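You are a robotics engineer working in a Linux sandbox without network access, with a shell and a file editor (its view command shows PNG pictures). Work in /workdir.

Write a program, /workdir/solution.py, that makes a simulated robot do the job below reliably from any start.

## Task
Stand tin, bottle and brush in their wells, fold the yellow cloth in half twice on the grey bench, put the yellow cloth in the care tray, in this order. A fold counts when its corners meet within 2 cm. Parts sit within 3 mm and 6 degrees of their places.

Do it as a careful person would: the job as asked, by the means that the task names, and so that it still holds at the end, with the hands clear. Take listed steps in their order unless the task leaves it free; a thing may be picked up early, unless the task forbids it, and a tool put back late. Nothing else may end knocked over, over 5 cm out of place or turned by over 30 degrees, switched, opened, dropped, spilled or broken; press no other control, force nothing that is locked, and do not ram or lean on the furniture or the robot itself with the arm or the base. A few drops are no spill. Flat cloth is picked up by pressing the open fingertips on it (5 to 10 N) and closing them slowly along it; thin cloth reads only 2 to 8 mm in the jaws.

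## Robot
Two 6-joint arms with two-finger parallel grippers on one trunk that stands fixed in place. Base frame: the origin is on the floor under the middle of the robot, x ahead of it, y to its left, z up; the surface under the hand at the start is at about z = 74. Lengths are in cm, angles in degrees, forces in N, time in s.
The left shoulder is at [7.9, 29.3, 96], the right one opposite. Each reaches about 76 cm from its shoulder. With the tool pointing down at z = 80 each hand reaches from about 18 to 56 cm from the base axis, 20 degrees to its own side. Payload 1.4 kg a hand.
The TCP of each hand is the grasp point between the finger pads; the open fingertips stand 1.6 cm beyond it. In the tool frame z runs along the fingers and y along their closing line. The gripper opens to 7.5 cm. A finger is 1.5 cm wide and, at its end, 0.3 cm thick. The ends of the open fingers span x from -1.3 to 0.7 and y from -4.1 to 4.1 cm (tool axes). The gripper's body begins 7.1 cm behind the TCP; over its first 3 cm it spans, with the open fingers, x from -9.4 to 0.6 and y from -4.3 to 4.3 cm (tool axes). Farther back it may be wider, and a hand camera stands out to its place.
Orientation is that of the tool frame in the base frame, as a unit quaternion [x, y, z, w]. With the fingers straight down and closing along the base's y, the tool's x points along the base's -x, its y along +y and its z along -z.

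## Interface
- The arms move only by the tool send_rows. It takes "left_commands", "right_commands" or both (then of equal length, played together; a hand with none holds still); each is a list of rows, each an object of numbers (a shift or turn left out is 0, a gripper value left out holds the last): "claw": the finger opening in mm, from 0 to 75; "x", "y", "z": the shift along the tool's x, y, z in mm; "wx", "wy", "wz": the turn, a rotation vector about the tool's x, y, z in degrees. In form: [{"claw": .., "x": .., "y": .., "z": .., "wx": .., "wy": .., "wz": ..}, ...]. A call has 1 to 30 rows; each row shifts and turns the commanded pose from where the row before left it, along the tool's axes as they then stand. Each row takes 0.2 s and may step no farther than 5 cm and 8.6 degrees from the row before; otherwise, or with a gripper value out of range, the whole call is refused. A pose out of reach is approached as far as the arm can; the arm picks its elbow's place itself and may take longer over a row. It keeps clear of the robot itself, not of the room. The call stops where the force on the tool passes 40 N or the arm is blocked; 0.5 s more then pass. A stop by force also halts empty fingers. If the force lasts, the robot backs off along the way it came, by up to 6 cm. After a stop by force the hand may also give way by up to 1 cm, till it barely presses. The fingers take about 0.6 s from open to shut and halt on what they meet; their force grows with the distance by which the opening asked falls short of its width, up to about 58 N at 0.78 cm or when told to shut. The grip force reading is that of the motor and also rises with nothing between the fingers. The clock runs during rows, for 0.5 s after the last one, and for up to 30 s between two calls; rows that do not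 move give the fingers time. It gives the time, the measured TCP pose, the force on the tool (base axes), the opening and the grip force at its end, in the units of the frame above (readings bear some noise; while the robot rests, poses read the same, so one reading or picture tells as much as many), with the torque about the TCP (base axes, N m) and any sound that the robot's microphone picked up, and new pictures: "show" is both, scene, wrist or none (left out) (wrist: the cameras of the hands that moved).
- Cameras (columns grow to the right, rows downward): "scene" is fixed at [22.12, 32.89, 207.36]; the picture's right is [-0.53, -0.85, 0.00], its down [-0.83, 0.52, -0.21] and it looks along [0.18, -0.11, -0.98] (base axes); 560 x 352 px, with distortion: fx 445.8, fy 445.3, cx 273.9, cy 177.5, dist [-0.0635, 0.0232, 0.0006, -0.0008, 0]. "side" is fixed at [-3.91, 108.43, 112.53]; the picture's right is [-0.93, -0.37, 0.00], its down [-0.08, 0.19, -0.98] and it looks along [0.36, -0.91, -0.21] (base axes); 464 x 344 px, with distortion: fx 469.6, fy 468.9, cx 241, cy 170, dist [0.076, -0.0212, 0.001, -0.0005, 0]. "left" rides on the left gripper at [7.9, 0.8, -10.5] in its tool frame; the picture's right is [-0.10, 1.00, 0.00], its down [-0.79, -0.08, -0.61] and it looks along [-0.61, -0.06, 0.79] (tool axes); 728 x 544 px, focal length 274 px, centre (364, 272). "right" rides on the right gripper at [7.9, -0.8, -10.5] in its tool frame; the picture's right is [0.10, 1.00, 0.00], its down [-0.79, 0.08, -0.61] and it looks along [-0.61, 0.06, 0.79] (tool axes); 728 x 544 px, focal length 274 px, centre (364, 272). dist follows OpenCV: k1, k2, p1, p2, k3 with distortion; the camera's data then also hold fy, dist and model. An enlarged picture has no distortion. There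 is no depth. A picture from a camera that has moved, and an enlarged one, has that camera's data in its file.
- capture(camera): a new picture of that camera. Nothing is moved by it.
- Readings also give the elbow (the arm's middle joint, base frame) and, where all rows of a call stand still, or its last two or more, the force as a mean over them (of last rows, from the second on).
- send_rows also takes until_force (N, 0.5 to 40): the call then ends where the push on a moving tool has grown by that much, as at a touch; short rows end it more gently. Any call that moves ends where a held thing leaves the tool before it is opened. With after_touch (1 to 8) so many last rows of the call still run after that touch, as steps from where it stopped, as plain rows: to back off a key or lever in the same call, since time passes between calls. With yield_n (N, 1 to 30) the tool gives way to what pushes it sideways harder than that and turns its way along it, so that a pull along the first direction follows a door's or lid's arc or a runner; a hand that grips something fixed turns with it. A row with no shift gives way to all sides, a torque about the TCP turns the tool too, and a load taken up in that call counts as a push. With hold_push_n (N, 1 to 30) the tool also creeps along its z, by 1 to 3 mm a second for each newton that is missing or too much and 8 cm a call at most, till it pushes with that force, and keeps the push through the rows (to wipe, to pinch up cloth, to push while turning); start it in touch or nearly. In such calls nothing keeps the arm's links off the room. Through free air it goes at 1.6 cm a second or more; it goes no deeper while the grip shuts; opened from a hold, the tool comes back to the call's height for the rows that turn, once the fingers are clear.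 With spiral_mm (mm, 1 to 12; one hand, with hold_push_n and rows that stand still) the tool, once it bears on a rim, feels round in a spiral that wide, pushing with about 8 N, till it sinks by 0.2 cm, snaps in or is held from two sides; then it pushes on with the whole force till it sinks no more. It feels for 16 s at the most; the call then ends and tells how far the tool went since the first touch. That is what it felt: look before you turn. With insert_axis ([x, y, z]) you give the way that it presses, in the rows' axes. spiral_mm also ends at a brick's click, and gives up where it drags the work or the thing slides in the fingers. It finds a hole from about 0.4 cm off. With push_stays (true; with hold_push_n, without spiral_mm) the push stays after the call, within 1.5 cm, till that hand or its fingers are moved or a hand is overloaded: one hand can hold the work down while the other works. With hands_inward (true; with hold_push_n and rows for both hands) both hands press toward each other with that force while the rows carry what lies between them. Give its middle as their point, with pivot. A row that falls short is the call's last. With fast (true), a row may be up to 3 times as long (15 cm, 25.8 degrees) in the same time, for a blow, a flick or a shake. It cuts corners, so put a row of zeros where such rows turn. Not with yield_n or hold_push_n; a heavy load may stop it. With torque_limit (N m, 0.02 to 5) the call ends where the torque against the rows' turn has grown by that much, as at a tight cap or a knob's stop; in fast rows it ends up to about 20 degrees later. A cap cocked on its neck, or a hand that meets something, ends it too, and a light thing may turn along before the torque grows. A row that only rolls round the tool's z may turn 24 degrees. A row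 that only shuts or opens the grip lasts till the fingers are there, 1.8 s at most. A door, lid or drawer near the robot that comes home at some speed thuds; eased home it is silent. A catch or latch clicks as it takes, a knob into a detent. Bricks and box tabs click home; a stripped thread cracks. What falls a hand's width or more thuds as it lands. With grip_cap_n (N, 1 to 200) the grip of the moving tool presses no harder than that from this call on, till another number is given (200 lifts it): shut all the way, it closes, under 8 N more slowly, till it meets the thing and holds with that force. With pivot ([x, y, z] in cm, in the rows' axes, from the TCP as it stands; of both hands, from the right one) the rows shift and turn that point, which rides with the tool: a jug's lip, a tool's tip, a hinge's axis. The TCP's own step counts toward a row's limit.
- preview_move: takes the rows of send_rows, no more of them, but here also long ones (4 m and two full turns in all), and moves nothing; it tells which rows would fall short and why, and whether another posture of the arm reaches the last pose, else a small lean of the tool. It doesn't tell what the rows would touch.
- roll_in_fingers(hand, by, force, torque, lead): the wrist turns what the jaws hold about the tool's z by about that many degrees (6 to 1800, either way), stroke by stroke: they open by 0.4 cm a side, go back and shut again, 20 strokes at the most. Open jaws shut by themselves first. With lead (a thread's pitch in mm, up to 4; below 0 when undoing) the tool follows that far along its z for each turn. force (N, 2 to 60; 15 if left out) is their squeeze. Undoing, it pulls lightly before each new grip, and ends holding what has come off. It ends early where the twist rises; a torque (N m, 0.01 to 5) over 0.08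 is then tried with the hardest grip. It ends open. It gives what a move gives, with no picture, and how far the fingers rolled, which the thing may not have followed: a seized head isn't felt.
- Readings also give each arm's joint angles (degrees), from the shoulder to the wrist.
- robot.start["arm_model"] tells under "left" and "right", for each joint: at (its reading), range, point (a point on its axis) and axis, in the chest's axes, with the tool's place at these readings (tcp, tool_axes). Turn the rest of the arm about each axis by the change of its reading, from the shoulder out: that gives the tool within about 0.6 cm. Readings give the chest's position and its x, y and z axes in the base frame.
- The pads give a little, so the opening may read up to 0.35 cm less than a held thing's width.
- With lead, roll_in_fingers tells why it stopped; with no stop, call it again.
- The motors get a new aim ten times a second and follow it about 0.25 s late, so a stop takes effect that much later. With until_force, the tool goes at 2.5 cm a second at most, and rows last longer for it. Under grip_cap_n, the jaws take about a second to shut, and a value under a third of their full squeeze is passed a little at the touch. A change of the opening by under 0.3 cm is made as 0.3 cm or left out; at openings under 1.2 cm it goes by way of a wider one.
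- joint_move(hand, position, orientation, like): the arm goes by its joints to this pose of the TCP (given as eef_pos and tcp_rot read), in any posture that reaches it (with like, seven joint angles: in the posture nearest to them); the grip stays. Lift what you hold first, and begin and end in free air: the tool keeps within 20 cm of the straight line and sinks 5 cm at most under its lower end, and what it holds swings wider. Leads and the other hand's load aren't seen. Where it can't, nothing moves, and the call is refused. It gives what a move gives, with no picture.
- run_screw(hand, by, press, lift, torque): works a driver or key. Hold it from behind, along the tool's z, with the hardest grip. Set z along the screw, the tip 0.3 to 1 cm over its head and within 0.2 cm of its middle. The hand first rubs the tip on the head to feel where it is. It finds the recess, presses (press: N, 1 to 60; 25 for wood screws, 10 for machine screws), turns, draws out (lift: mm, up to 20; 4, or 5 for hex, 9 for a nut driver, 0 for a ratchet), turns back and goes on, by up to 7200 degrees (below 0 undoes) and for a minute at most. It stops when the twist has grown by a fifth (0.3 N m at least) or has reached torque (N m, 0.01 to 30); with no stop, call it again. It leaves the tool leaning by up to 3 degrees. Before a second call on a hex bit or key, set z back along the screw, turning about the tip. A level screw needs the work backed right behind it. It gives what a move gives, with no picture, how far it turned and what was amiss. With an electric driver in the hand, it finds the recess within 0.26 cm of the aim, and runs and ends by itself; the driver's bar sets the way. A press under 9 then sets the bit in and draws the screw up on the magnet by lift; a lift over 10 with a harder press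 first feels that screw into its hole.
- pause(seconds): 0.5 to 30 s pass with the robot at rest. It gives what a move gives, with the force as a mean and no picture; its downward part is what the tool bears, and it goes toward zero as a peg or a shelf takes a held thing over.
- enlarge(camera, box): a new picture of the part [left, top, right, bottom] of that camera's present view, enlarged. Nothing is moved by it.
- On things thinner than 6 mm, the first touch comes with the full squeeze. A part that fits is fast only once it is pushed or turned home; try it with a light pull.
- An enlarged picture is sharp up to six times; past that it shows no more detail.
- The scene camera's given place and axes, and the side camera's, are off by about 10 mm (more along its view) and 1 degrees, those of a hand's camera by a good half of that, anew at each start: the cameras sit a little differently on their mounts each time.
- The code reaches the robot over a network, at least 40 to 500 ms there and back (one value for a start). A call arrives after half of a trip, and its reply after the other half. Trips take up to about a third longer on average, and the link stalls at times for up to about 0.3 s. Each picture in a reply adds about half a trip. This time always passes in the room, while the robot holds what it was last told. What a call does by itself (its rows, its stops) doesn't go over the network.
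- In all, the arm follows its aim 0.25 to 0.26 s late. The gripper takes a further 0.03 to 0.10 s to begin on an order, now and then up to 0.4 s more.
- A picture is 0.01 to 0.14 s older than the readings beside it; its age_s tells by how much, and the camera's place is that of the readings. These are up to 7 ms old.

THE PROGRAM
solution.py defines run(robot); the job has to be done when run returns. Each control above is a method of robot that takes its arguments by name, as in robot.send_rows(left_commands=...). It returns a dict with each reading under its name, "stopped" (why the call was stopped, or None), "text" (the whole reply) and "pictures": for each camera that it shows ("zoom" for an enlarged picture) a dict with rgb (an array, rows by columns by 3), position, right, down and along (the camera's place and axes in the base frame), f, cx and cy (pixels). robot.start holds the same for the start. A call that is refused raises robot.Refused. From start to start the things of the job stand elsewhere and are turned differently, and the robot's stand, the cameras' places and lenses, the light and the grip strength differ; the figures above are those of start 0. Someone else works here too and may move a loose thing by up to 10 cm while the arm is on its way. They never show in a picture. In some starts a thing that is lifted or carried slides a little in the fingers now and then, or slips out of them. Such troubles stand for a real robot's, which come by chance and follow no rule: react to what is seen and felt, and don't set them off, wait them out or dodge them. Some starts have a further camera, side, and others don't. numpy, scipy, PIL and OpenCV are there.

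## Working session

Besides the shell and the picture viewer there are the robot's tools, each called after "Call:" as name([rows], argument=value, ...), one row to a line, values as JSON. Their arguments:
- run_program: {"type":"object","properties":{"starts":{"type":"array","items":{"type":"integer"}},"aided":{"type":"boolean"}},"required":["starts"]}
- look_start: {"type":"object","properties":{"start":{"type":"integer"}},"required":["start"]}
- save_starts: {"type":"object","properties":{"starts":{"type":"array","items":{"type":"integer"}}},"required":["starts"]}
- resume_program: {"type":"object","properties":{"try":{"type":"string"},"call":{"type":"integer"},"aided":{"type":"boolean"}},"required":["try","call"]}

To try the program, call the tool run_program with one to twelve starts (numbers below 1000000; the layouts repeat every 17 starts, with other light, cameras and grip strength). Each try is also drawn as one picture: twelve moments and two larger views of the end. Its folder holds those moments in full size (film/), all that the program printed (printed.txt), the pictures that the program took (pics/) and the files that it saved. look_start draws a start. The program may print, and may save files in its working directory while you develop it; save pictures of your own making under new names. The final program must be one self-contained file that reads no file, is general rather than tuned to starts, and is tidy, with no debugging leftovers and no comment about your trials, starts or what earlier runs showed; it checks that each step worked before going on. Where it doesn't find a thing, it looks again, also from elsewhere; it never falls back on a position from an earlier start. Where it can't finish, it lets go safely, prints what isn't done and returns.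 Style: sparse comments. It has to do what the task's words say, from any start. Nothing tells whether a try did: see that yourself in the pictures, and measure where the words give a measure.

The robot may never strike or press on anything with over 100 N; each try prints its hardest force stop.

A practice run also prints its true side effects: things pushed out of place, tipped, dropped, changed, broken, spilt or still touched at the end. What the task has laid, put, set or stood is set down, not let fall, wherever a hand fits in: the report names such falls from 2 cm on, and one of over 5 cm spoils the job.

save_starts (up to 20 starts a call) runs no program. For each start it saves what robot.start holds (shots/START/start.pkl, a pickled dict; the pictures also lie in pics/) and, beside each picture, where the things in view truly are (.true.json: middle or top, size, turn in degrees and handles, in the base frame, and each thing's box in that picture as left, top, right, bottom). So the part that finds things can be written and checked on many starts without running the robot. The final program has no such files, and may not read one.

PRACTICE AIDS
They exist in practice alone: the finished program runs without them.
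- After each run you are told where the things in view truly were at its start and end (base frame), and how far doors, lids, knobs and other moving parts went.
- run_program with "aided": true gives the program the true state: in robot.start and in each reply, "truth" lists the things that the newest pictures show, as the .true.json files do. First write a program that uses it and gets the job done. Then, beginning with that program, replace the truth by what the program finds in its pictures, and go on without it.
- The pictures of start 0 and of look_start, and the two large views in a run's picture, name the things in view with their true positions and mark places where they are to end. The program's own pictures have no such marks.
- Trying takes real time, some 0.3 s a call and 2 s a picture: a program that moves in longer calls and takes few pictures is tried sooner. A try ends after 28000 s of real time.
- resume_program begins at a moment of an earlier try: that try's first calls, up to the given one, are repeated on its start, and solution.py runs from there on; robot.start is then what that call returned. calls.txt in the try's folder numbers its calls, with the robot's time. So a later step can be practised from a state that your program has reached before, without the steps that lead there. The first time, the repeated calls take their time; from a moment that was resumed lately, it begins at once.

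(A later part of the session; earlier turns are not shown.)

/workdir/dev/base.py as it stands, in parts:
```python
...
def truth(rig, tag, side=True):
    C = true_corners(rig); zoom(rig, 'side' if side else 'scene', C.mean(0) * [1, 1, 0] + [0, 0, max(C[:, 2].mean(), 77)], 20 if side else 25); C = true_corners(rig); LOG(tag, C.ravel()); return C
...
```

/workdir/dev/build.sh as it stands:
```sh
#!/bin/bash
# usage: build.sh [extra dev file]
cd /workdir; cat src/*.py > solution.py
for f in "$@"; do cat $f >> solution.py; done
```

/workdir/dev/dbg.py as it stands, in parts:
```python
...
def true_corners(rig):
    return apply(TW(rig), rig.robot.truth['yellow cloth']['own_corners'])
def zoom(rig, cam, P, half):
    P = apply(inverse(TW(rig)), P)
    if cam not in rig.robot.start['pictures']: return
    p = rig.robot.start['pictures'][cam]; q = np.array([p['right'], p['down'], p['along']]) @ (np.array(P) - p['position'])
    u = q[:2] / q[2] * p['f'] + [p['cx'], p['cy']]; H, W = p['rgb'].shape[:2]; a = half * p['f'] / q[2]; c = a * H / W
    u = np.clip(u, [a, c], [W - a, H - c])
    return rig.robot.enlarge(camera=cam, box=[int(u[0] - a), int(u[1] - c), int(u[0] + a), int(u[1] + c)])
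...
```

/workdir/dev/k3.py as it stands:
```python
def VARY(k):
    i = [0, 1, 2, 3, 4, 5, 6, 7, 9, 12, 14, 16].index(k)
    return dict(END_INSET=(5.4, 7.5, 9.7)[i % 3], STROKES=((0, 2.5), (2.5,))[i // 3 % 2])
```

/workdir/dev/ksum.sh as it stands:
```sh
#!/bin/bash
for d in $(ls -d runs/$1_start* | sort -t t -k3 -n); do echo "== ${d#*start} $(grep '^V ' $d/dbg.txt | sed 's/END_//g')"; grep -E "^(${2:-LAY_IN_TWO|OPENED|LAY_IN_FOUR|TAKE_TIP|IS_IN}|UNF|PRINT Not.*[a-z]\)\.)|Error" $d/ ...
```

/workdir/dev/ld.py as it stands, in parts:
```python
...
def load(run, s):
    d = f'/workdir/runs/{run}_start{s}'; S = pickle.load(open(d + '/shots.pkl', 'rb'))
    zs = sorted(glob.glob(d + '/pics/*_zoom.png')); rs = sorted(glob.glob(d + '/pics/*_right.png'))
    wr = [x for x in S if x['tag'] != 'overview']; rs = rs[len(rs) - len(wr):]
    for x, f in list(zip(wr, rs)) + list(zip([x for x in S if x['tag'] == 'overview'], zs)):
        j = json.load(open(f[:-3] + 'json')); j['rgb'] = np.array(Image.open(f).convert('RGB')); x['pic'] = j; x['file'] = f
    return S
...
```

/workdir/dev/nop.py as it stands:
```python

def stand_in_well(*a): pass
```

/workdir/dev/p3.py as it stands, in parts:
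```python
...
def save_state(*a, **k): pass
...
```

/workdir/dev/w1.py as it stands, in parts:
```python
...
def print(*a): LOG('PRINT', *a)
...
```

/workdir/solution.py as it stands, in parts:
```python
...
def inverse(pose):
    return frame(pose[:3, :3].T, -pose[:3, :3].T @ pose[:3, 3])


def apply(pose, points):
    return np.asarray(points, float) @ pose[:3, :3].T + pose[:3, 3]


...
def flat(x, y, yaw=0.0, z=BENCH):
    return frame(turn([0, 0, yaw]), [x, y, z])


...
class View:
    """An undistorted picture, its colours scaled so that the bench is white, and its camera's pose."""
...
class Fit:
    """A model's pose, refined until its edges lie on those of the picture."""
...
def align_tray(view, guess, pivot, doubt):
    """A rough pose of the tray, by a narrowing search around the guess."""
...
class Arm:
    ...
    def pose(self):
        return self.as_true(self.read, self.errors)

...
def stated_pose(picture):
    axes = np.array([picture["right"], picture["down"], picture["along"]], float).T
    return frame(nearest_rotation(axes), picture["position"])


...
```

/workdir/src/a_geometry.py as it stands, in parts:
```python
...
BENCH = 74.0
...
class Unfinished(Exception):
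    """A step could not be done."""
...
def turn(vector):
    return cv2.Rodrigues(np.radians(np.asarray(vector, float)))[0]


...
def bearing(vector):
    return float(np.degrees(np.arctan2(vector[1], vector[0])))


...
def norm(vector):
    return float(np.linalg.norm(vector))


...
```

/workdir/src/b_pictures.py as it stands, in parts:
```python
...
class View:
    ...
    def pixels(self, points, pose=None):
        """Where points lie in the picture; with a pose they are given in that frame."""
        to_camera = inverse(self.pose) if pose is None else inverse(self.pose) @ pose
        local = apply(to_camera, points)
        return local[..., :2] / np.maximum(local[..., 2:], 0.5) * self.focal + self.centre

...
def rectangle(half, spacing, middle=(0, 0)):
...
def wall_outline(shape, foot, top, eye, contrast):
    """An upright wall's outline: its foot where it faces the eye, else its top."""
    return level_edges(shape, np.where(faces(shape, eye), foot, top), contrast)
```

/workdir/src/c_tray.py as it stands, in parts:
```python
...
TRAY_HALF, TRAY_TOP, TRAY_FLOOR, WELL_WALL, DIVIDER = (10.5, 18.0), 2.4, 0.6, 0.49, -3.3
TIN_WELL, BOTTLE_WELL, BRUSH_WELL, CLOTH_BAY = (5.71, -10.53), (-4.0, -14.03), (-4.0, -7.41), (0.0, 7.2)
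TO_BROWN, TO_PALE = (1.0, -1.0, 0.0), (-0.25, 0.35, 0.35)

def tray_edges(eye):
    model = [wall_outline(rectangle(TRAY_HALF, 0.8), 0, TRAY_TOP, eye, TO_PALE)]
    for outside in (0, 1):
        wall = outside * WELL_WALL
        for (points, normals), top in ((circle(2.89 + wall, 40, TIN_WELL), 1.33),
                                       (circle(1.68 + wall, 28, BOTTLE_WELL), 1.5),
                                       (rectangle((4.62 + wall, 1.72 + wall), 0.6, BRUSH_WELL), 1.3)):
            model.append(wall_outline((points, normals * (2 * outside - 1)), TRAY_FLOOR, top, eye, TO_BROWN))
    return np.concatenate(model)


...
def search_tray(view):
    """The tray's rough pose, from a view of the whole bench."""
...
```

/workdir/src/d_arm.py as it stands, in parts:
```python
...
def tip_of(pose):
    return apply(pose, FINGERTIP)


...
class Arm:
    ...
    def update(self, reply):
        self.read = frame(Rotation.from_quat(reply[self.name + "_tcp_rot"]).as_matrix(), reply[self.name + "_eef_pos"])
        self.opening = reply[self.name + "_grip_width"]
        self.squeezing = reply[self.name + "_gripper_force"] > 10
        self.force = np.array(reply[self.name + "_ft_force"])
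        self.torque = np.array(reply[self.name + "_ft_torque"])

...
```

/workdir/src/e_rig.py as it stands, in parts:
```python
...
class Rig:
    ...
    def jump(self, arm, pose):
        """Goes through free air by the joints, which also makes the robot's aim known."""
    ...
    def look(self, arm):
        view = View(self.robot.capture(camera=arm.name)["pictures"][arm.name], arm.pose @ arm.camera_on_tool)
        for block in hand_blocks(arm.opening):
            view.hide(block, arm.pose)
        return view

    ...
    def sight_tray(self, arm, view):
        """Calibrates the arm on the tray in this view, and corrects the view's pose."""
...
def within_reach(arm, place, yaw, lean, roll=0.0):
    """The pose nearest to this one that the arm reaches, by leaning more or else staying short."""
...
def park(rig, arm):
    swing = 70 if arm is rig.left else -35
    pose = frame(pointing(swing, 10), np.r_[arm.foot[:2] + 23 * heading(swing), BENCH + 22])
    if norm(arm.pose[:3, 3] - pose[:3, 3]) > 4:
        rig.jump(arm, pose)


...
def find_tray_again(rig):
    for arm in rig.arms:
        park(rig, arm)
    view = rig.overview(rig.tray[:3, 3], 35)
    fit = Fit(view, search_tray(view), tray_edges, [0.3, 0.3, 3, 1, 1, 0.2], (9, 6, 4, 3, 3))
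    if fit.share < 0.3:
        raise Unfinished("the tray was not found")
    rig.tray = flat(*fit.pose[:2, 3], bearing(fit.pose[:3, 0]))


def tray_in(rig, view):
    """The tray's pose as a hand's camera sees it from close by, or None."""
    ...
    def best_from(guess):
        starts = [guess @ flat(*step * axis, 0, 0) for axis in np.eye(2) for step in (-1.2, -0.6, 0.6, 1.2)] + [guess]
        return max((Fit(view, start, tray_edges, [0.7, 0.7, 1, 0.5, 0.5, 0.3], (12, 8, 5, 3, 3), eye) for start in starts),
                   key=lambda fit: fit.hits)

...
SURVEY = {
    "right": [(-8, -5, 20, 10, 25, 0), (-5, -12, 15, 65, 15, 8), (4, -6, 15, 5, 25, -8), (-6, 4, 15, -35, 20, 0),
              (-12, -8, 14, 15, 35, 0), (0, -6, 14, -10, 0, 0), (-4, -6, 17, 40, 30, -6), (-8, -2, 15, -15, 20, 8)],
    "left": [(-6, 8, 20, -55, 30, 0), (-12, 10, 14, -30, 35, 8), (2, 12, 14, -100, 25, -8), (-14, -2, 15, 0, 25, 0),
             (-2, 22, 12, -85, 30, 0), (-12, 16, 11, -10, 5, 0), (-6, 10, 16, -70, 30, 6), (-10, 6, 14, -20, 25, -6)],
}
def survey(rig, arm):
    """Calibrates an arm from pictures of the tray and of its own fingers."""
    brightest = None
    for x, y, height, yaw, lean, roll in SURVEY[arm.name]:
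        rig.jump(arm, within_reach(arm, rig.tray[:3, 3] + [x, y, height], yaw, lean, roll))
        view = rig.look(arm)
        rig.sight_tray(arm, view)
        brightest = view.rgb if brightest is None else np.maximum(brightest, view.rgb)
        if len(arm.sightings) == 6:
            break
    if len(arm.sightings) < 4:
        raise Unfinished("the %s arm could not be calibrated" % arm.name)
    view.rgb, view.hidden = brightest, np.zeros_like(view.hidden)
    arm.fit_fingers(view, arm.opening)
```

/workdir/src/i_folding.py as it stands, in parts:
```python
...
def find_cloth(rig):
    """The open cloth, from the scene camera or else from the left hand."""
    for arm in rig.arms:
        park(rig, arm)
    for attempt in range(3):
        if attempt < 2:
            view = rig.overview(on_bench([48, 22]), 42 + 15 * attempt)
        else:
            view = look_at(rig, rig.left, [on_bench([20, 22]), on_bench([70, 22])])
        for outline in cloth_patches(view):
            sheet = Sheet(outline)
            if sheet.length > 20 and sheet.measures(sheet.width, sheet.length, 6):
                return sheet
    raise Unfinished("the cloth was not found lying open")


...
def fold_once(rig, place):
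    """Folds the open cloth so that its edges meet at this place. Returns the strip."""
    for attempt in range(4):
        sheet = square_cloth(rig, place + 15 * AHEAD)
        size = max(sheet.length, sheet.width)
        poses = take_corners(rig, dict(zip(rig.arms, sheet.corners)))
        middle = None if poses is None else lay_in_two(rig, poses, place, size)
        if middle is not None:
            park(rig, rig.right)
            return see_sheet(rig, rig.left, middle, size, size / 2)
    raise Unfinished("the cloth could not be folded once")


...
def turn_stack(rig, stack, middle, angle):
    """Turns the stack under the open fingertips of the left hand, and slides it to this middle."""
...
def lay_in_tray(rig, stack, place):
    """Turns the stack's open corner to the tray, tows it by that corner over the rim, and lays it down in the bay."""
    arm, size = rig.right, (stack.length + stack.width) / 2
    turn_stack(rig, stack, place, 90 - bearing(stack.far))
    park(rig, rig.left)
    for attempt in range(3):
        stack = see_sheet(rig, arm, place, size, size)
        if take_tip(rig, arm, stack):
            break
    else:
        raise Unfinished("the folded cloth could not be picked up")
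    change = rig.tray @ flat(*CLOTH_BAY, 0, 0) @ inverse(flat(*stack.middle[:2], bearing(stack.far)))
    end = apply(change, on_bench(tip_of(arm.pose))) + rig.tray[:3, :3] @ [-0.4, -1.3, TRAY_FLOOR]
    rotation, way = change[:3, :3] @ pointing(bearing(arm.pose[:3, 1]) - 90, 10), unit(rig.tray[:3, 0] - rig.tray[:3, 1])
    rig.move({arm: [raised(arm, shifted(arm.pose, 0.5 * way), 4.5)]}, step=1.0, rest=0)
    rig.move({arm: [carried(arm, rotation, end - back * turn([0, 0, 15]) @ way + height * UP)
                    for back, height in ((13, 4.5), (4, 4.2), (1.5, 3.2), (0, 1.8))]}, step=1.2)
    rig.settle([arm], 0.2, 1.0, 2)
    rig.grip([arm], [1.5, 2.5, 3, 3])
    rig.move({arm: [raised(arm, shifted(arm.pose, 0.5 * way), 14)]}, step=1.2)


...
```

View /workdir/t.png

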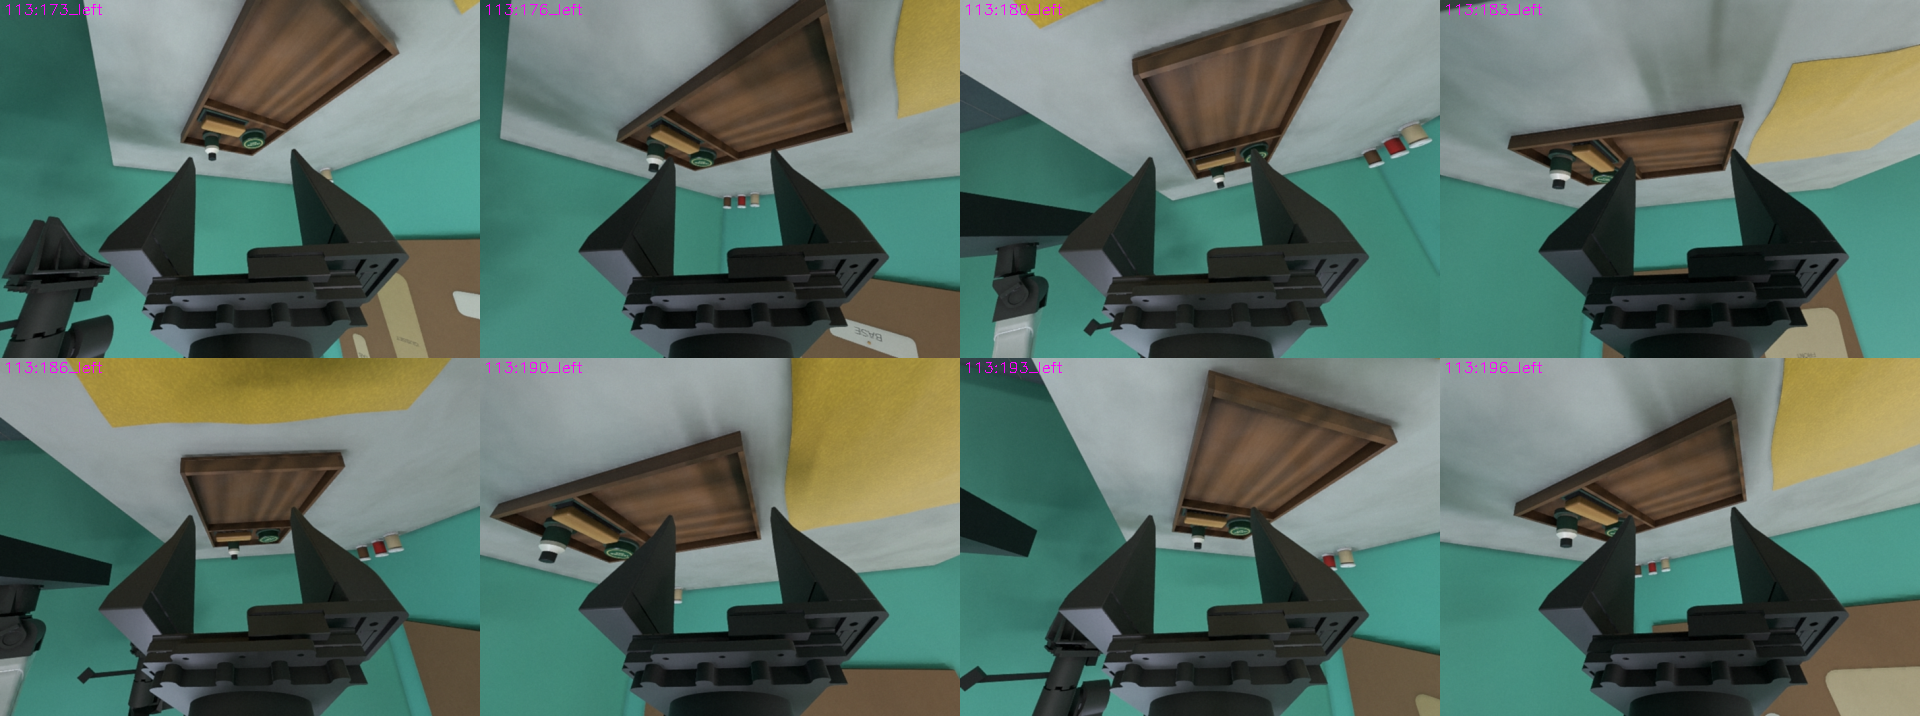

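```bash
cd /workdir && cat > dev/s9.py <<'EOF'
import sys,json,glob,pickle,numpy as np,cv2
sys.path.insert(0,'.')
from solution import *
d='runs/073_start%s/pics/'%sys.argv[1]
def pic(f):
    j=json.load(open(f[:-4]+'.json')); j['rgb']=cv2.imread(f)[...,::-1]; return j
fs=sorted(glob.glob(d+'*.png')); print([f.split('/')[-1] for f in fs[:6]]); print(json.load(open(fs[0][:-4]+'.json')).keys())
tray=flat(*map(float,sys.argv[2:4]),0)
for f in [f for f in fs if 'left' in f][1:9]:
    p=pic(f); v=View(p,stated_pose(p)); eye=apply(inverse(tray),v.pose[:3,3])
    g=align_tray(v,tray,eye,np.array([4.0, 4.0, 4.0, 2.5, 2.5, 1.2]))
    fit=Fit(v,g,tray_edges,[2,2,2,1,1,1],(12,8,5,3,3),eye); print(f[-12:],fit.hits,round(fit.share,2))
EOF
python3 dev/s9.py 113 57.5 -24.2; grep -h "sighting left" runs/070_start{18,20,21}/dbg.txt | cut -c1-40
```

```text
['000_left.png', '000_right.png', '000_scene.png', '000_side.png', '001_scene.png', '007_right.png']
dict_keys(['position', 'right', 'down', 'along', 'f', 'cx', 'cy', 'age_s'])
173_left.png 163 0.47
176_left.png 162 0.45
180_left.png 167 0.46
183_left.png 196 0.54
186_left.png 167 0.46
190_left.png 96 0.26
193_left.png 170 0.46
196_left.png 95 0.26
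sighting left 0 hits 316 share 0.89 pred
sighting left 1 hits 314 share 0.87 pred
sighting left 2 hits 274 share 0.78 pred
sighting left 3 hits 312 share 0.88 pred
sighting left 4 hits 247 share 0.71 pred
sighting left 5 hits 253 share 0.82 pred
sighting left 0 hits 302 share 0.85 pred
sighting left 1 hits 296 share 0.83 pred
sighting left 2 hits 271 share 0.79 pred
sighting left 3 hits 297 share 0.88 pred
sighting left 4 hits 256 share 0.73 pred
sighting left 5 hits 233 share 0.77 pred
sighting left 0 hits 316 share 0.92 pred
sighting left 1 hits 315 share 0.87 pred
sighting left 2 hits 268 share 0.82 pred
sighting left 3 hits 289 share 0.86 pred
sighting left 4 hits 258 share 0.74 pred
sighting left 5 hits 300 share 0.87 pred
```

```bash
cd /workdir && grep -h "^END" runs/0[3-7]*/dbg.txt | grep -o "'tray', \[[^]]*\]" | awk -F'[][,]' '{d=sqrt($3*$3+$4*$4); n++; if(d>0.5) print $0} END{print n}'; grep -n "find_tray_again\|tray_in(" src/*.py; sed -n '/^def stand_in_well/,$p' src/g_handling.py
```

```text
'tray', [-1.7, 0.3]
'tray', [4.4, -16.4]
'tray', [2.6, -16.0]
'tray', [0.6, 0.4]
'tray', [0.6, 0.0]
'tray', [1.1, -7.2]
204
src/e_rig.py:154:def find_tray_again(rig):
src/e_rig.py:164:def tray_in(rig, view):
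src/g_handling.py:73:    return tray_in(rig, hide_others(rig, view, part))
src/g_handling.py:398:        find_tray_again(rig)
src/i_folding.py:476:    tray = tray_in(rig, view)
def stand_in_well(rig, part):
    for attempt in range(12):
        if part.pose is None:
            find_part(rig, part)
        if is_seated(part, part.pose, rig.tray):
            return
        for other in rig.parts:
            if other.pose is not None and (other.home is None or beyond_tray(rig.tray, other.pose[:3, 3]) > 5):
                other.home = flat(*other.pose[:2, 3], bearing(other.pose[:3, 0]))
        if tilt_of(part.pose) > FALLEN:
            set_upright(rig, part)
        else:
            try_to_seat(rig, part)
    raise Unfinished("the %s could not be stood in its well" % part.name)
```

```bash
cd /workdir && python3 - <<'EOF'
import re
def sub(f,a,b):
    s=open(f).read(); assert s.count(a)==1,(f,a,s.count(a)); open(f,'w').write(s.replace(a,b))
sub('src/c_tray.py','''def tray_edges(eye):
    model = [wall_outline(rectangle(TRAY_HALF, 0.8), 0, TRAY_TOP, eye, TO_PALE)]
''','''def rim_edges(eye):
    return wall_outline(rectangle(TRAY_HALF, 0.8), 0, TRAY_TOP, eye, TO_PALE)


def tray_edges(eye):
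    model = [rim_edges(eye)]
''')
sub('src/e_rig.py','''    fit = Fit(view, search_tray(view), tray_edges, [0.3, 0.3, 3, 1, 1, 0.2], (9, 6, 4, 3, 3))
    if fit.share < 0.3:''','''    fit = Fit(view, search_tray(view), rim_edges, [0.3, 0.3, 3, 1, 1, 0.2], (9, 6, 4, 3, 3))
    if fit.share < 0.4:''')
sub('src/e_rig.py','def tray_in(rig, view):','def tray_in(rig, view, model=tray_edges):')
sub('src/e_rig.py','return max((Fit(view, start, tray_edges, [0.7','return max((Fit(view, start, model, [0.7')
sub('src/e_rig.py','''    brightest = None
    for x, y, height, yaw, lean, roll in SURVEY[arm.name]:
        rig.jump(arm, within_reach(arm, rig.tray[:3, 3] + [x, y, height], yaw, lean, roll))
        view = rig.look(arm)
        rig.sight_tray(arm, view)
        brightest = view.rgb if brightest is None else np.maximum(brightest, view.rgb)
        if len(arm.sightings) == 6:
            break
    if len(arm.sightings) < 4:
        raise Unfinished("the %s arm could not be calibrated" % arm.name)
''','''    park(rig, rig.left if arm is rig.right else rig.right)
    brightest = None
    for attempt in range(2):
        for x, y, height, yaw, lean, roll in SURVEY[arm.name]:
            rig.jump(arm, within_reach(arm, rig.tray[:3, 3] + [x, y, height], yaw, lean, roll))
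            view = rig.look(arm)
            rig.sight_tray(arm, view)
            brightest = view.rgb if brightest is None else np.maximum(brightest, view.rgb)
            if len(arm.sightings) == 6:
                break
        if len(arm.sightings) >= 4:
            break
        find_tray_again(rig)
    else:
        raise Unfinished("the %s arm could not be calibrated" % arm.name)
''')
sub('src/j_job.py','''    park(rig, rig.left)
    survey(rig, rig.right)
''','''    for arm in rig.arms:
        survey(rig, arm)
''')
sub('src/j_job.py','''    park(rig, rig.right)
    survey(rig, rig.left)
''','''    park(rig, rig.right)
''')
sub('src/i_folding.py','''    """Turns the stack's open corner to the tray, tows it by that corner over the rim, and lays it down in the bay."""
    arm, size = rig.right, (stack.length + stack.width) / 2
    turn_stack(rig, stack, place, 90 - bearing(stack.far))
    park(rig, rig.left)
''','''    """Tows the stack over the rim by the corner that ties its halves together, and lays it down in the bay."""
    arm, size = rig.right, (stack.length + stack.width) / 2
    turn_stack(rig, stack, place, -bearing(stack.far))
    find_tray_again(rig)
''')
sub('src/i_folding.py','tray = tray_in(rig, view)','tray = tray_in(rig, view, rim_edges)')
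EOF
cat > dev/w2.py <<'EOF'
RIG = []
def r1(a): return np.round(np.asarray(a, float), 1).ravel().tolist()
def true_tray(rig):
    t = rig.robot.truth['care tray']; return TW(rig) @ flat(*t['top'][:2], t['yaw'] + 90) @ flat(0, -7.2, 0, 0)
def TC(shot=None):
    rig = RIG[0]; C = true_corners(rig)
    if shot: zoom(rig, shot if shot in rig.robot.start['pictures'] else 'scene', C.mean(0) * [1, 1, 0] + [0, 0, max(C[:, 2].mean(), 77)], 18); C = true_corners(rig)
    if not hasattr(rig, 'o'): rig.o = np.argsort([(bearing(c - C.mean(0)) - 90) % 360 for c in C])
    return C[rig.o]
def MID(): rig = RIG[0]; return apply(TW(rig), rig.robot.truth['yellow cloth']['centre'])
def wrapf(name, after=None, before=None):
    f = globals()[name]
    def g(*a, **k):
        b = before(*a) if before else None
        r = f(*a, **k)
        try:
            if after: LOG(name.upper(), after(r, b, *a))
        except Exception as e: LOG('wrapper', name, repr(e))
        return r
    globals()[name] = g
def mx(C): return 'max %.1f' % max(norm(a - b) for a in C for b in C)
def stack(shot=None, d=None):
    C = TC(shot); d = bearing(C[[0, 3]].mean(0) - MID()) - 45 if d is None else d; M = turn([0, 0, -d])
    return 'LT', r1(M @ (C[0] - C[3])), 'RT', r1(M @ (C[1] - C[3])), 'RB', r1(M @ (C[2] - C[3])), mx(C), 'dir %.0f' % d
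def _cc(r, b, view, guess, *a):
    if r is None: return 'None'
    C = TC(); d = np.linalg.norm((C - r)[:, :2], axis=1); return [(int(i), r1((r - C[i])[:2]), r1(C[i, 2] - BENCH)) for i in np.argsort(d)[:2] if d[i] < 3]
wrapf('cloth_corner', _cc)
def g1(C): return 'L', r1(C[0] - C[3]), 'R', r1(C[1] - C[2])
wrapf('take_corners', lambda r, b, rig, c, *a: (r is not None, rig.left.opening, rig.right.opening))
wrapf('lay_in_two', lambda r, b, rig, *a: (r is not None, g1(TC('side'))))
wrapf('turn_strip', lambda r, b, rig, *a: (g1(TC('scene')), 'dir', round(bearing(TC()[3] - TC()[2]))))
def _end(r, b, rig, strip):
    TC('side'); M = turn([0, 0, -bearing(strip.far)]); return r is not None, rig.left.opening, 'pinch', None if r is None else (r1(M @ (tip_of(r) - b[1])), r1(M @ (tip_of(r) - b[2])))
wrapf('take_end', _end, lambda *a: TC())
def _over(r, b, rig, pose, strip, *a):
    s = stack('side'); return r is not None, s
wrapf('fold_over', _over)
def top(rig, middle, arm):
    view = rig.look(arm); u = view.pixels(np.array([middle]))[0]; u = np.clip(u, [160, 120], [568, 424]).astype(int)
    rig.robot.enlarge(camera=arm.name, box=[int(u[0] - 160), int(u[1] - 120), int(u[0] + 160), int(u[1] + 120)])
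def _fa(r, b, rig, *a):
    top(rig, r.middle, rig.left); save_state(rig, 'stack', stack=r.__dict__); return stack()
wrapf('fold_again', _fa, lambda rig, strip, place: save_state(rig, 'strip', strip=strip.__dict__, place=place))
wrapf('turn_stack', lambda r, b, rig, *a: stack('side'))
wrapf('take_tip', lambda r, b, rig, arm, *a: (r, arm.opening, stack('side')))
wrapf('find_tray_again', lambda r, b, rig: r1((rig.tray - true_tray(rig))[:2, 3]))
wrapf('is_in_tray', lambda r, b, rig: (top(rig, MID(), rig.right), bool(r), stack(), 'at', r1(apply(inverse(true_tray(rig)), MID())[:2] - CLOTH_BAY)))
KEYS = [(28.5, 45.5), (37, 31), (38.0, 37.8), (37, 33), (37.5, 35.1), (38, 27), (34, 36), (37, 25), (33, 30), (34.3, 29.8), (38, 41), (40, 28), (24.7, 28.8), (33, 44), (32, 34), (34, 38), (42, 27)]
def layout(robot):
    c = np.array([t for t in robot.start['truth'] if t['name'] == 'yellow cloth'][0]['own_corners'][0][:2])
    return int(np.argmin(np.linalg.norm(np.array(KEYS) - c, axis=1)))
_locate = locate_tray
def locate_tray(rig):
    _locate(rig); RIG.append(rig); TW(rig); TC(); rig.k = layout(rig.robot); rig.tray0 = true_tray(rig)
    if 'VARY' in globals(): v = VARY(rig.k); globals().update(v); LOG('V', *['%s=%s' % i for i in v.items()])
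_run = run
def print(*a): LOG('PRINT', *a)
@guarded
def run(robot):
    robot = Spy(robot); _run(robot)
    rig = RIG[0]; zoom(rig, 'scene', rig.tray[:3, 3], 28); LOG('END', stack(), 'tray', r1((true_tray(rig) - rig.tray0)[:2, 3]))
EOF
python3 - <<'EOF'
import json,glob
print(json.load(open(glob.glob('/workdir/shots/0/pics/*scene*.true.json')[0])) if glob.glob('/workdir/shots/0/pics/*scene*.true.json') else glob.glob('/workdir/shots/*')[:3])
EOF
```

```text
{'time_s': 0.0, 'things': [{'name': 'green wax tin', 'centre': [28.4, 0.7, 75.2], 'size': [5.6, 5.6, 2.4], 'yaw': -108.0, 'tilt': 0, 'foot_top_z': [74.0, 76.4], 'box': [340, 197, 359, 216]}, {'name': 'wooden polishing brush', 'centre': [29.3, -17.4, 75.4], 'size': [3.2, 9.0, 2.8], 'yaw': 47.0, 'tilt': 0, 'foot_top_z': [74.0, 76.8], 'box': [389, 157, 404, 188]}, {'name': 'leather cream bottle', 'centre': [30.2, -25.4, 77.4], 'size': [3.2, 3.2, 6.8], 'yaw': -87.0, 'tilt': 0, 'foot_top_z': [74.0, 80.8], 'box': [409, 149, 425, 163]}, {'name': 'yellow cloth', 'centre': [41.6, 27.6, 74.1], 'corners': [[53.9, 10.4, 74.1], [58.4, 40.3, 74.1], [28.5, 45.5, 74.1], [23.9, 15.6, 74.1]], 'top_z': 74.2, 'own_corners': [[28.5, 45.5, 74.1], [23.9, 15.6, 74.1], [53.9, 10.4, 74.1], [58.4, 40.3, 74.1]], 'lies_open': 1.0, 'box': [184, 156, 298, 289]}, {'name': 'grey bench', 'top': [63.8, 0.3, 74.0], 'size': [118.0, 81.5], 'yaw': -90.0}, {'name': 'care tray', 'top': [47.5, -7.0, 74.6], 'size': [20.0, 19.4], 'yaw': -90.0}, {'name': 'wooden care tray', 'centre': [47.5, -14.2, 75.2], 'size': [36.0, 21.0, 2.4], 'yaw': -90.0, 'tilt': 0, 'foot_top_z': [74.0, 76.4], 'box': [287, 74, 409, 188]}]}
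```

```bash
cd /workdir && dev/build.sh dev/dbg.py dev/w2.py dev/nop.py && python3 -c "import solution"
```

```text
(no output)
```

Call:
run_program(starts=[102,103,104,105,106,107,108,109,110,111,112,113], aided=true)

```text
start 102: the program ran to its end; ended at 193 s after 114 calls; force stops 0; side effects: none; picture: runs/074_start102/film.png
truly, at the start (base frame, cm): green wax tin middle [28.4, 0.7, 75.2], turned -108.0 degrees; wooden polishing brush middle [29.3, -17.4, 75.4], turned 47.0 degrees; leather cream bottle middle [30.2, -25.4, 77.4], turned -87.0 degrees; yellow cloth middle [41.6, 27.6, 74.1], its own corners [[28.5, 45.5, 74.1], [23.9, 15.6, 74.1], [53.9, 10.4, 74.1], [58.4, 40.3, 74.1]], 100% lying open; grey bench top [63.8, 0.3, 74.0], turned -90.0 degrees; care tray top [47.5, -7.0, 74.6], turned -90.0 degrees; wooden care tray middle [47.5, -14.2, 75.2], turned -90.0 degrees
truly, at the end (base frame, cm): green wax tin middle [28.4, 0.7, 75.2], turned -108.0 degrees; wooden polishing brush middle [29.3, -17.4, 75.4], turned 47.0 degrees; leather cream bottle middle [30.2, -25.4, 77.4], turned -87.0 degrees; yellow cloth middle [38.3, 21.6, 74.3], its own corners [[32.3, 36.8, 74.2], [31.5, 7.6, 74.5], [30.1, 7.2, 74.1], [34.3, 36.8, 74.1]], 49% lying open; grey bench top [63.8, 0.3, 74.0], turned -90.0 degrees; care tray top [47.5, -7.0, 74.6], turned -90.0 degrees; wooden care tray middle [47.5, -14.2, 75.2], turned -90.0 degrees

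start 103: the program ran to its end; ended at 110 s after 95 calls; force stops 0; side effects: none; picture: runs/074_start103/film.png
truly, at the start (base frame, cm): green wax tin middle [38.7, -9.0, 75.2], turned -86.0 degrees; wooden polishing brush middle [40.3, -30.0, 75.4], turned 2.0 degrees; leather cream bottle middle [38.3, -39.3, 77.4], turned -66.0 degrees; yellow cloth middle [53.2, 15.3, 74.1], its own corners [[37.3, 30.7, 74.1], [37.8, 0.5, 74.1], [68.2, 0.4, 74.1], [67.6, 30.7, 74.1]], 100% lying open; grey bench top [73.7, -9.7, 74.0], turned -90.0 degrees; care tray top [57.5, -17.0, 74.6], turned -90.0 degrees
truly, at the end (base frame, cm): green wax tin middle [38.7, -9.0, 75.2], turned -86.0 degrees; wooden polishing brush middle [40.3, -30.0, 75.4], turned 2.0 degrees; leather cream bottle middle [38.3, -39.3, 77.4], turned -66.0 degrees; yellow cloth middle [44.7, 12.2, 74.2], its own corners [[37.6, 27.3, 74.4], [38.0, -2.1, 74.3], [37.3, -2.6, 74.1], [38.0, 27.7, 74.1]], 53% lying open; grey bench top [73.7, -9.7, 74.0], turned -90.0 degrees; care tray top [57.5, -17.0, 74.6], turned -90.0 degrees; wooden care tray middle [57.5, -24.2, 75.2], turned -90.0 degrees

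start 104: the program ran to its end; ended at 204 s after 115 calls; force stops 0; side effects: none; picture: runs/074_start104/film.png
truly, at the start (base frame, cm): green wax tin middle [35.9, -5.9, 75.2], turned -87.0 degrees; wooden polishing brush middle [34.9, -18.1, 75.4], turned 150.0 degrees; leather cream bottle middle [33.8, -34.1, 77.4], turned -108.0 degrees; yellow cloth middle [53.1, 21.5, 74.1], its own corners [[38.0, 37.8, 74.1], [36.9, 7.5, 74.1], [67.3, 5.8, 74.1], [68.4, 36.1, 74.1]], 100% lying open; grey bench top [68.7, -4.7, 74.0], turned -90.0 degrees; care tray top [52.5, -12.0, 74.6], turned -90.0 degrees; wooden care tray middle [52.5, -19.2, 75.2], turned -90.0 degrees
truly, at the end (base frame, cm): green wax tin middle [35.9, -5.9, 75.2], turned -87.0 degrees; wooden polishing brush middle [34.9, -18.1, 75.4], turned 150.0 degrees; leather cream bottle middle [33.8, -34.1, 77.4], turned -108.0 degrees; yellow cloth middle [40.0, 17.6, 74.2], its own corners [[33.3, 32.9, 74.3], [32.9, 3.2, 74.3], [32.6, 2.9, 74.1], [33.1, 33.0, 74.1]], 52% lying open; grey bench top [68.7, -4.7, 74.0], turned -90.0 degrees; care tray top [52.5, -12.0, 74.6], turned -90.0 degrees; wooden care tray middle [52.5, -19.2, 75.2], turned -90.0 degrees

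start 105: the program ran to its end; ended at 176 s after 110 calls; force stops 0; side effects: none; picture: runs/074_start105/film.png
truly, at the start (base frame, cm): green wax tin middle [37.1, -15.5, 75.2], turned -101.0 degrees; wooden polishing brush middle [39.1, -28.6, 75.4], turned -126.0 degrees; leather cream bottle middle [42.6, -36.1, 77.4], turned -73.0 degrees; yellow cloth middle [54.0, 18.8, 74.1], its own corners [[37.0, 33.1, 74.1], [39.7, 2.9, 74.1], [70.0, 5.0, 74.1], [67.3, 35.2, 74.1]], 100% lying open; grey bench top [73.7, -9.7, 74.0], turned -90.0 degrees; care tray top [57.5, -17.0, 74.6], turned -90.0 degrees
truly, at the end (base frame, cm): green wax tin middle [37.1, -15.5, 75.2], turned -101.0 degrees; wooden polishing brush middle [39.1, -28.6, 75.4], turned -126.0 degrees; leather cream bottle middle [42.6, -36.1, 77.4], turned -73.0 degrees; yellow cloth middle [44.7, 12.3, 74.3], its own corners [[38.7, 27.9, 74.3], [37.7, -1.7, 74.5], [36.7, -2.3, 74.1], [38.0, 27.9, 74.1]], 52% lying open; grey bench top [73.7, -9.7, 74.0], turned -90.0 degrees; care tray top [57.5, -17.0, 74.6], turned -90.0 degrees; wooden care tray middle [57.5, -24.2, 75.2], turned -90.0 degrees; rolled leather strap middle [55.0, 20.3, 48.1], turned -90.0 degrees

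start 106: the program ran to its end; ended at 171 s after 123 calls; force stops 0; side effects: none; picture: runs/074_start106/film.png
truly, at the start (base frame, cm): green wax tin middle [39.8, -11.7, 75.2], turned -80.0 degrees; wooden polishing brush middle [40.3, -25.4, 75.4], turned -136.0 degrees; leather cream bottle middle [42.4, -36.7, 77.4], turned -73.0 degrees; yellow cloth middle [53.2, 19.4, 74.1], its own corners [[37.5, 35.1, 74.1], [37.6, 4.8, 74.1], [67.9, 4.3, 74.1], [67.9, 34.5, 74.1]], 100% lying open; grey bench top [73.7, -9.7, 74.0], turned -90.0 degrees; care tray top [57.5, -17.0, 74.6], turned -90.0 degrees
truly, at the end (base frame, cm): green wax tin middle [39.8, -11.7, 75.2], turned -80.0 degrees; wooden polishing brush middle [40.3, -25.4, 75.4], turned -136.0 degrees; leather cream bottle middle [42.4, -36.7, 77.4], turned -73.0 degrees; yellow cloth middle [44.5, 13.4, 74.2], its own corners [[38.5, 29.1, 74.2], [36.8, -0.4, 74.3], [36.7, -1.3, 74.1], [38.0, 28.9, 74.1]], 52% lying open; grey bench top [73.7, -9.7, 74.0], turned -90.0 degrees; care tray top [57.5, -17.0, 74.6], turned -90.0 degrees; wooden care tray middle [57.5, -24.2, 75.2], turned -90.0 degrees

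start 107: the program ran to its end; ended at 170 s after 112 calls; force stops 0; side effects: none; picture: runs/074_start107/film.png
truly, at the start (base frame, cm): green wax tin middle [39.3, -16.3, 75.2], turned -105.0 degrees; wooden polishing brush middle [40.0, -29.9, 75.4], turned 47.0 degrees; leather cream bottle middle [40.9, -39.4, 77.4], turned -84.0 degrees; yellow cloth middle [54.2, 11.4, 74.1], its own corners [[38.5, 27.0, 74.1], [38.6, -3.2, 74.1], [69.0, -3.7, 74.1], [68.9, 26.6, 74.1]], 100% lying open; grey bench top [73.7, -9.7, 74.0], turned -90.0 degrees; care tray top [57.5, -17.0, 74.6], turned -90.0 degrees
truly, at the end (base frame, cm): green wax tin middle [39.3, -16.3, 75.2], turned -105.0 degrees; wooden polishing brush middle [40.0, -29.9, 75.4], turned 47.0 degrees; leather cream bottle middle [40.9, -39.4, 77.4], turned -84.0 degrees; yellow cloth middle [44.8, 12.5, 74.2], its own corners [[38.6, 28.1, 74.3], [37.8, -1.6, 74.4], [37.1, -2.2, 74.1], [38.1, 28.0, 74.1]], 53% lying open; grey bench top [73.7, -9.7, 74.0], turned -90.0 degrees; care tray top [57.5, -17.0, 74.6], turned -90.0 degrees; wooden care tray middle [57.5, -24.2, 75.2], turned -90.0 degrees; rolled leather strap middle [55.0, 20.3, 48.1], turned -90.0 degrees

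start 108: the program ran to its end; ended at 164 s after 115 calls; force stops 0; side effects: none; picture: runs/074_start108/film.png
truly, at the start (base frame, cm): green wax tin middle [35.3, -5.2, 75.2], turned -113.0 degrees; wooden polishing brush middle [34.1, -18.5, 75.4], turned -114.0 degrees; leather cream bottle middle [36.0, -28.0, 77.4], turned -86.0 degrees; yellow cloth middle [53.0, 25.0, 74.1], its own corners [[33.6, 35.8, 74.1], [42.0, 6.7, 74.1], [71.3, 14.5, 74.1], [63.0, 43.6, 74.1]], 100% lying open; grey bench top [68.8, 0.3, 74.0], turned -90.0 degrees; care tray top [52.5, -7.0, 74.6], turned -90.0 degrees; wooden care tray middle [52.5, -14.2, 75.2], turned -90.0 degrees
truly, at the end (base frame, cm): green wax tin middle [35.3, -5.2, 75.2], turned -113.0 degrees; wooden polishing brush middle [34.1, -18.5, 75.4], turned -114.0 degrees; leather cream bottle middle [36.0, -28.0, 77.4], turned -86.0 degrees; yellow cloth middle [39.9, 22.4, 74.3], its own corners [[33.1, 37.6, 74.3], [33.6, 8.1, 74.5], [32.5, 7.7, 74.1], [32.8, 37.8, 74.1]], 52% lying open; grey bench top [68.8, 0.3, 74.0], turned -90.0 degrees; care tray top [52.5, -7.0, 74.6], turned -90.0 degrees; wooden care tray middle [52.5, -14.2, 75.2], turned -90.0 degrees
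truly, parts that move: brown mailer front wall turns from 90 (shut) to 0 (open) degrees: 0 at the start, 0 to 0 on the way, 0 at the end; brown mailer right front ear turns from 90 (shut) to 0 (open) degrees: -0 at the start, -0 to -0 on the way, -0 at the end; brown mailer left front ear turns from 90 (shut) to 0 (open) degrees: -0 at the start, -0 to -0 on the way, -0 at the end

start 109: the program ran to its end; ended at 145 s after 118 calls; force stops 0; side effects: none; picture: runs/074_start109/film.png
truly, at the start (base frame, cm): green wax tin middle [39.6, -16.5, 75.2], turned -90.0 degrees; wooden polishing brush middle [39.1, -28.1, 75.4], turned 129.0 degrees; leather cream bottle middle [39.2, -36.9, 77.4], turned -101.0 degrees; yellow cloth middle [55.9, 14.1, 74.1], its own corners [[36.8, 25.4, 74.1], [44.4, -3.9, 74.1], [74.0, 3.2, 74.1], [66.4, 32.5, 74.1]], 100% lying open; grey bench top [73.7, -9.7, 74.0], turned -90.0 degrees; care tray top [57.5, -17.0, 74.6], turned -90.0 degrees; wooden care tray middle [57.5, -24.2, 75.2], turned -90.0 degrees
truly, at the end (base frame, cm): green wax tin middle [39.6, -16.5, 75.2], turned -90.0 degrees; wooden polishing brush middle [39.1, -28.1, 75.4], turned 129.0 degrees; leather cream bottle middle [39.2, -36.9, 77.4], turned -101.0 degrees; yellow cloth middle [43.8, 13.8, 74.2], its own corners [[38.7, 29.6, 74.3], [35.4, 0.4, 74.3], [35.0, -0.1, 74.1], [38.0, 29.5, 74.1]], 53% lying open; grey bench top [73.7, -9.7, 74.0], turned -90.0 degrees; care tray top [57.5, -17.0, 74.6], turned -90.0 degrees; wooden care tray middle [57.5, -24.2, 75.2], turned -90.0 degrees

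start 110: the program ran to its end; ended at 107 s after 91 calls; force stops 0; side effects: none; picture: runs/074_start110/film.png
truly, at the start (base frame, cm): green wax tin middle [38.9, -13.2, 75.2], turned -73.0 degrees; wooden polishing brush middle [37.7, -28.7, 75.4], turned -7.0 degrees; leather cream bottle middle [41.9, -38.1, 77.4], turned -104.0 degrees; yellow cloth middle [50.4, 15.3, 74.1], its own corners [[33.3, 29.5, 74.1], [36.2, -0.6, 74.1], [66.5, 1.6, 74.1], [63.7, 31.7, 74.1]], 100% lying open; grey bench top [73.7, -9.7, 74.0], turned -90.0 degrees; care tray top [57.5, -17.0, 74.6], turned -90.0 degrees; wooden care tray middle [57.5, -24.2, 75.2], turned -90.0 degrees
truly, at the end (base frame, cm): green wax tin middle [38.9, -13.2, 75.2], turned -73.0 degrees; wooden polishing brush middle [37.7, -28.7, 75.4], turned -7.0 degrees; leather cream bottle middle [41.9, -38.1, 77.4], turned -104.0 degrees; yellow cloth middle [44.5, 13.2, 74.2], its own corners [[36.8, 28.2, 74.1], [37.9, -1.3, 74.3], [37.4, -1.8, 74.1], [37.4, 28.5, 74.1]], 52% lying open; grey bench top [73.7, -9.7, 74.0], turned -90.0 degrees; care tray top [57.5, -17.0, 74.6], turned -90.0 degrees; wooden care tray middle [57.5, -24.2, 75.2], turned -90.0 degrees

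start 111: the program ran to its end; ended at 147 s after 116 calls; force stops 0; side effects: none; picture: runs/074_start111/film.png
truly, at the start (base frame, cm): green wax tin middle [27.8, -16.7, 75.2], turned -108.0 degrees; wooden polishing brush middle [30.3, -30.4, 75.4], turned 147.0 degrees; leather cream bottle middle [28.3, -40.7, 77.4], turned -88.0 degrees; yellow cloth middle [46.8, 11.5, 74.1], its own corners [[34.3, 29.8, 74.1], [28.7, 0.1, 74.1], [58.5, -6.1, 74.1], [64.0, 23.6, 74.1]], 100% lying open; grey bench top [63.7, -14.7, 74.0], turned -90.0 degrees; care tray top [47.5, -22.0, 74.6], turned -90.0 degrees; wooden care tray middle [47.5, -29.2, 75.2], turned -90.0 degrees
truly, at the end (base frame, cm): green wax tin middle [27.8, -16.7, 75.2], turned -108.0 degrees; wooden polishing brush middle [30.3, -30.4, 75.4], turned 147.0 degrees; leather cream bottle middle [28.3, -40.7, 77.4], turned -88.0 degrees; yellow cloth middle [39.1, 12.1, 74.2], its own corners [[32.5, 27.6, 74.3], [31.8, -1.9, 74.3], [31.5, -2.6, 74.1], [32.5, 27.6, 74.1]], 52% lying open; grey bench top [63.7, -14.7, 74.0], turned -90.0 degrees; care tray top [47.5, -22.0, 74.6], turned -90.0 degrees; wooden care tray middle [47.5, -29.2, 75.2], turned -90.0 degrees

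start 112: the program ran to its end; ended at 142 s after 115 calls; force stops 0; side effects: none; picture: runs/074_start112/film.png
truly, at the start (base frame, cm): green wax tin middle [32.2, -11.1, 75.2], turned -94.0 degrees; wooden polishing brush middle [33.9, -24.1, 75.4], turned 65.0 degrees; leather cream bottle middle [33.9, -32.2, 77.4], turned -118.0 degrees; yellow cloth middle [47.7, 21.5, 74.1], its own corners [[38.1, 41.4, 74.1], [28.2, 12.8, 74.1], [56.7, 2.4, 74.1], [66.6, 31.0, 74.1]], 100% lying open; grey bench top [68.7, -4.7, 74.0], turned -90.0 degrees; care tray top [52.5, -12.0, 74.6], turned -90.0 degrees; wooden care tray middle [52.5, -19.2, 75.2], turned -90.0 degrees
truly, at the end (base frame, cm): green wax tin middle [32.2, -11.1, 75.2], turned -94.0 degrees; wooden polishing brush middle [33.9, -24.1, 75.4], turned 65.0 degrees; leather cream bottle middle [33.9, -32.2, 77.4], turned -118.0 degrees; yellow cloth middle [39.9, 17.4, 74.3], its own corners [[31.9, 32.4, 74.1], [33.8, 3.0, 74.8], [33.8, 2.2, 74.1], [32.8, 32.3, 74.1]], 51% lying open; grey bench top [68.7, -4.7, 74.0], turned -90.0 degrees; care tray top [52.5, -12.0, 74.6], turned -90.0 degrees; wooden care tray middle [52.5, -19.2, 75.2], turned -90.0 degrees; rolled leather strap middle [50.0, 25.3, 48.1], turned -90.0 degrees

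start 113: the program ran to its end; ended at 195 s after 116 calls; force stops 0; side effects: none; picture: runs/074_start113/film.png
truly, at the start (base frame, cm): green wax tin middle [40.8, -14.8, 75.2], turned -110.0 degrees; wooden polishing brush middle [39.9, -28.7, 75.4], turned -38.0 degrees; leather cream bottle middle [39.5, -38.2, 77.4], turned -64.0 degrees; yellow cloth middle [56.2, 13.7, 74.1], its own corners [[39.7, 28.5, 74.1], [41.4, -1.7, 74.1], [71.8, -0.5, 74.1], [70.0, 29.7, 74.1]], 100% lying open; grey bench top [73.7, -9.7, 74.0], turned -90.0 degrees; care tray top [57.5, -17.0, 74.6], turned -90.0 degrees; wooden care tray middle [57.5, -24.2, 75.2], turned -90.0 degrees
truly, at the end (base frame, cm): green wax tin middle [40.8, -14.8, 75.2], turned -110.0 degrees; wooden polishing brush middle [39.9, -28.7, 75.4], turned -38.0 degrees; leather cream bottle middle [39.5, -38.2, 77.4], turned -64.0 degrees; yellow cloth middle [45.5, 12.6, 74.2], its own corners [[39.1, 28.1, 74.5], [38.3, -1.6, 74.3], [38.0, -2.3, 74.1], [38.4, 27.9, 74.1]], 52% lying open; grey bench top [73.7, -9.7, 74.0], turned -90.0 degrees; care tray top [57.5, -17.0, 74.6], turned -90.0 degrees; wooden care tray middle [57.5, -24.2, 75.2], turned -90.0 degrees
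```

```bash
cd /workdir; dev/ksum.sh 074 "LAY_IN_TWO|TAKE_END|FOLD_OVER|FOLD_AGAIN|TAKE_TIP|IS_IN|wrapper"
```

```text
== 102 
TWO L -2.0 0.0 0.1 R 1.4 0.4 0.4
UNFINISHED crash Traceback most recent call last
_pickle.PicklingError Cant pickle <class <run_path>.Part> import of module <run_path> failed
== 103 
TWO L -0.4 -0.4 0.3 R 0.7 0.5 0.2
UNFINISHED crash Traceback most recent call last
_pickle.PicklingError Cant pickle <class <run_path>.Part> import of module <run_path> failed
== 104 
TWO L 0.2 -0.1 0.2 R 0.3 0.3 0.2
UNFINISHED crash Traceback most recent call last
_pickle.PicklingError Cant pickle <class <run_path>.Part> import of module <run_path> failed
== 105 
TWO L 0.7 0.0 0.2 R 1.0 0.6 0.4
UNFINISHED crash Traceback most recent call last
_pickle.PicklingError Cant pickle <class <run_path>.Part> import of module <run_path> failed
== 106 
TWO L 0.5 0.2 0.1 R 0.1 0.9 0.2
UNFINISHED crash Traceback most recent call last
_pickle.PicklingError Cant pickle <class <run_path>.Part> import of module <run_path> failed
== 107 
TWO L 0.5 0.1 0.2 R 0.7 0.6 0.3
UNFINISHED crash Traceback most recent call last
_pickle.PicklingError Cant pickle <class <run_path>.Part> import of module <run_path> failed
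== 108 
TWO L 0.3 -0.2 0.2 R 1.1 0.4 0.4
UNFINISHED crash Traceback most recent call last
_pickle.PicklingError Cant pickle <class <run_path>.Part> import of module <run_path> failed
== 109 
TWO L 0.7 0.1 0.2 R 0.4 0.5 0.2
UNFINISHED crash Traceback most recent call last
_pickle.PicklingError Cant pickle <class <run_path>.Part> import of module <run_path> failed
== 110 
TWO L -0.6 -0.3 0.0 R 0.5 0.5 0.2
UNFINISHED crash Traceback most recent call last
_pickle.PicklingError Cant pickle <class <run_path>.Part> import of module <run_path> failed
== 111 
TWO L 0.0 0.0 0.2 R 0.3 0.7 0.2
UNFINISHED crash Traceback most recent call last
_pickle.PicklingError Cant pickle <class <run_path>.Part> import of module <run_path> failed
== 112 
TWO L -0.9 0.1 0.0 R -0.0 0.8 0.7
UNFINISHED crash Traceback most recent call last
_pickle.PicklingError Cant pickle <class <run_path>.Part> import of module <run_path> failed
== 113 
TWO L 0.7 0.2 0.4 R 0.3 0.7 0.2
UNFINISHED crash Traceback most recent call last
_pickle.PicklingError Cant pickle <class <run_path>.Part> import of module <run_path> failed
```

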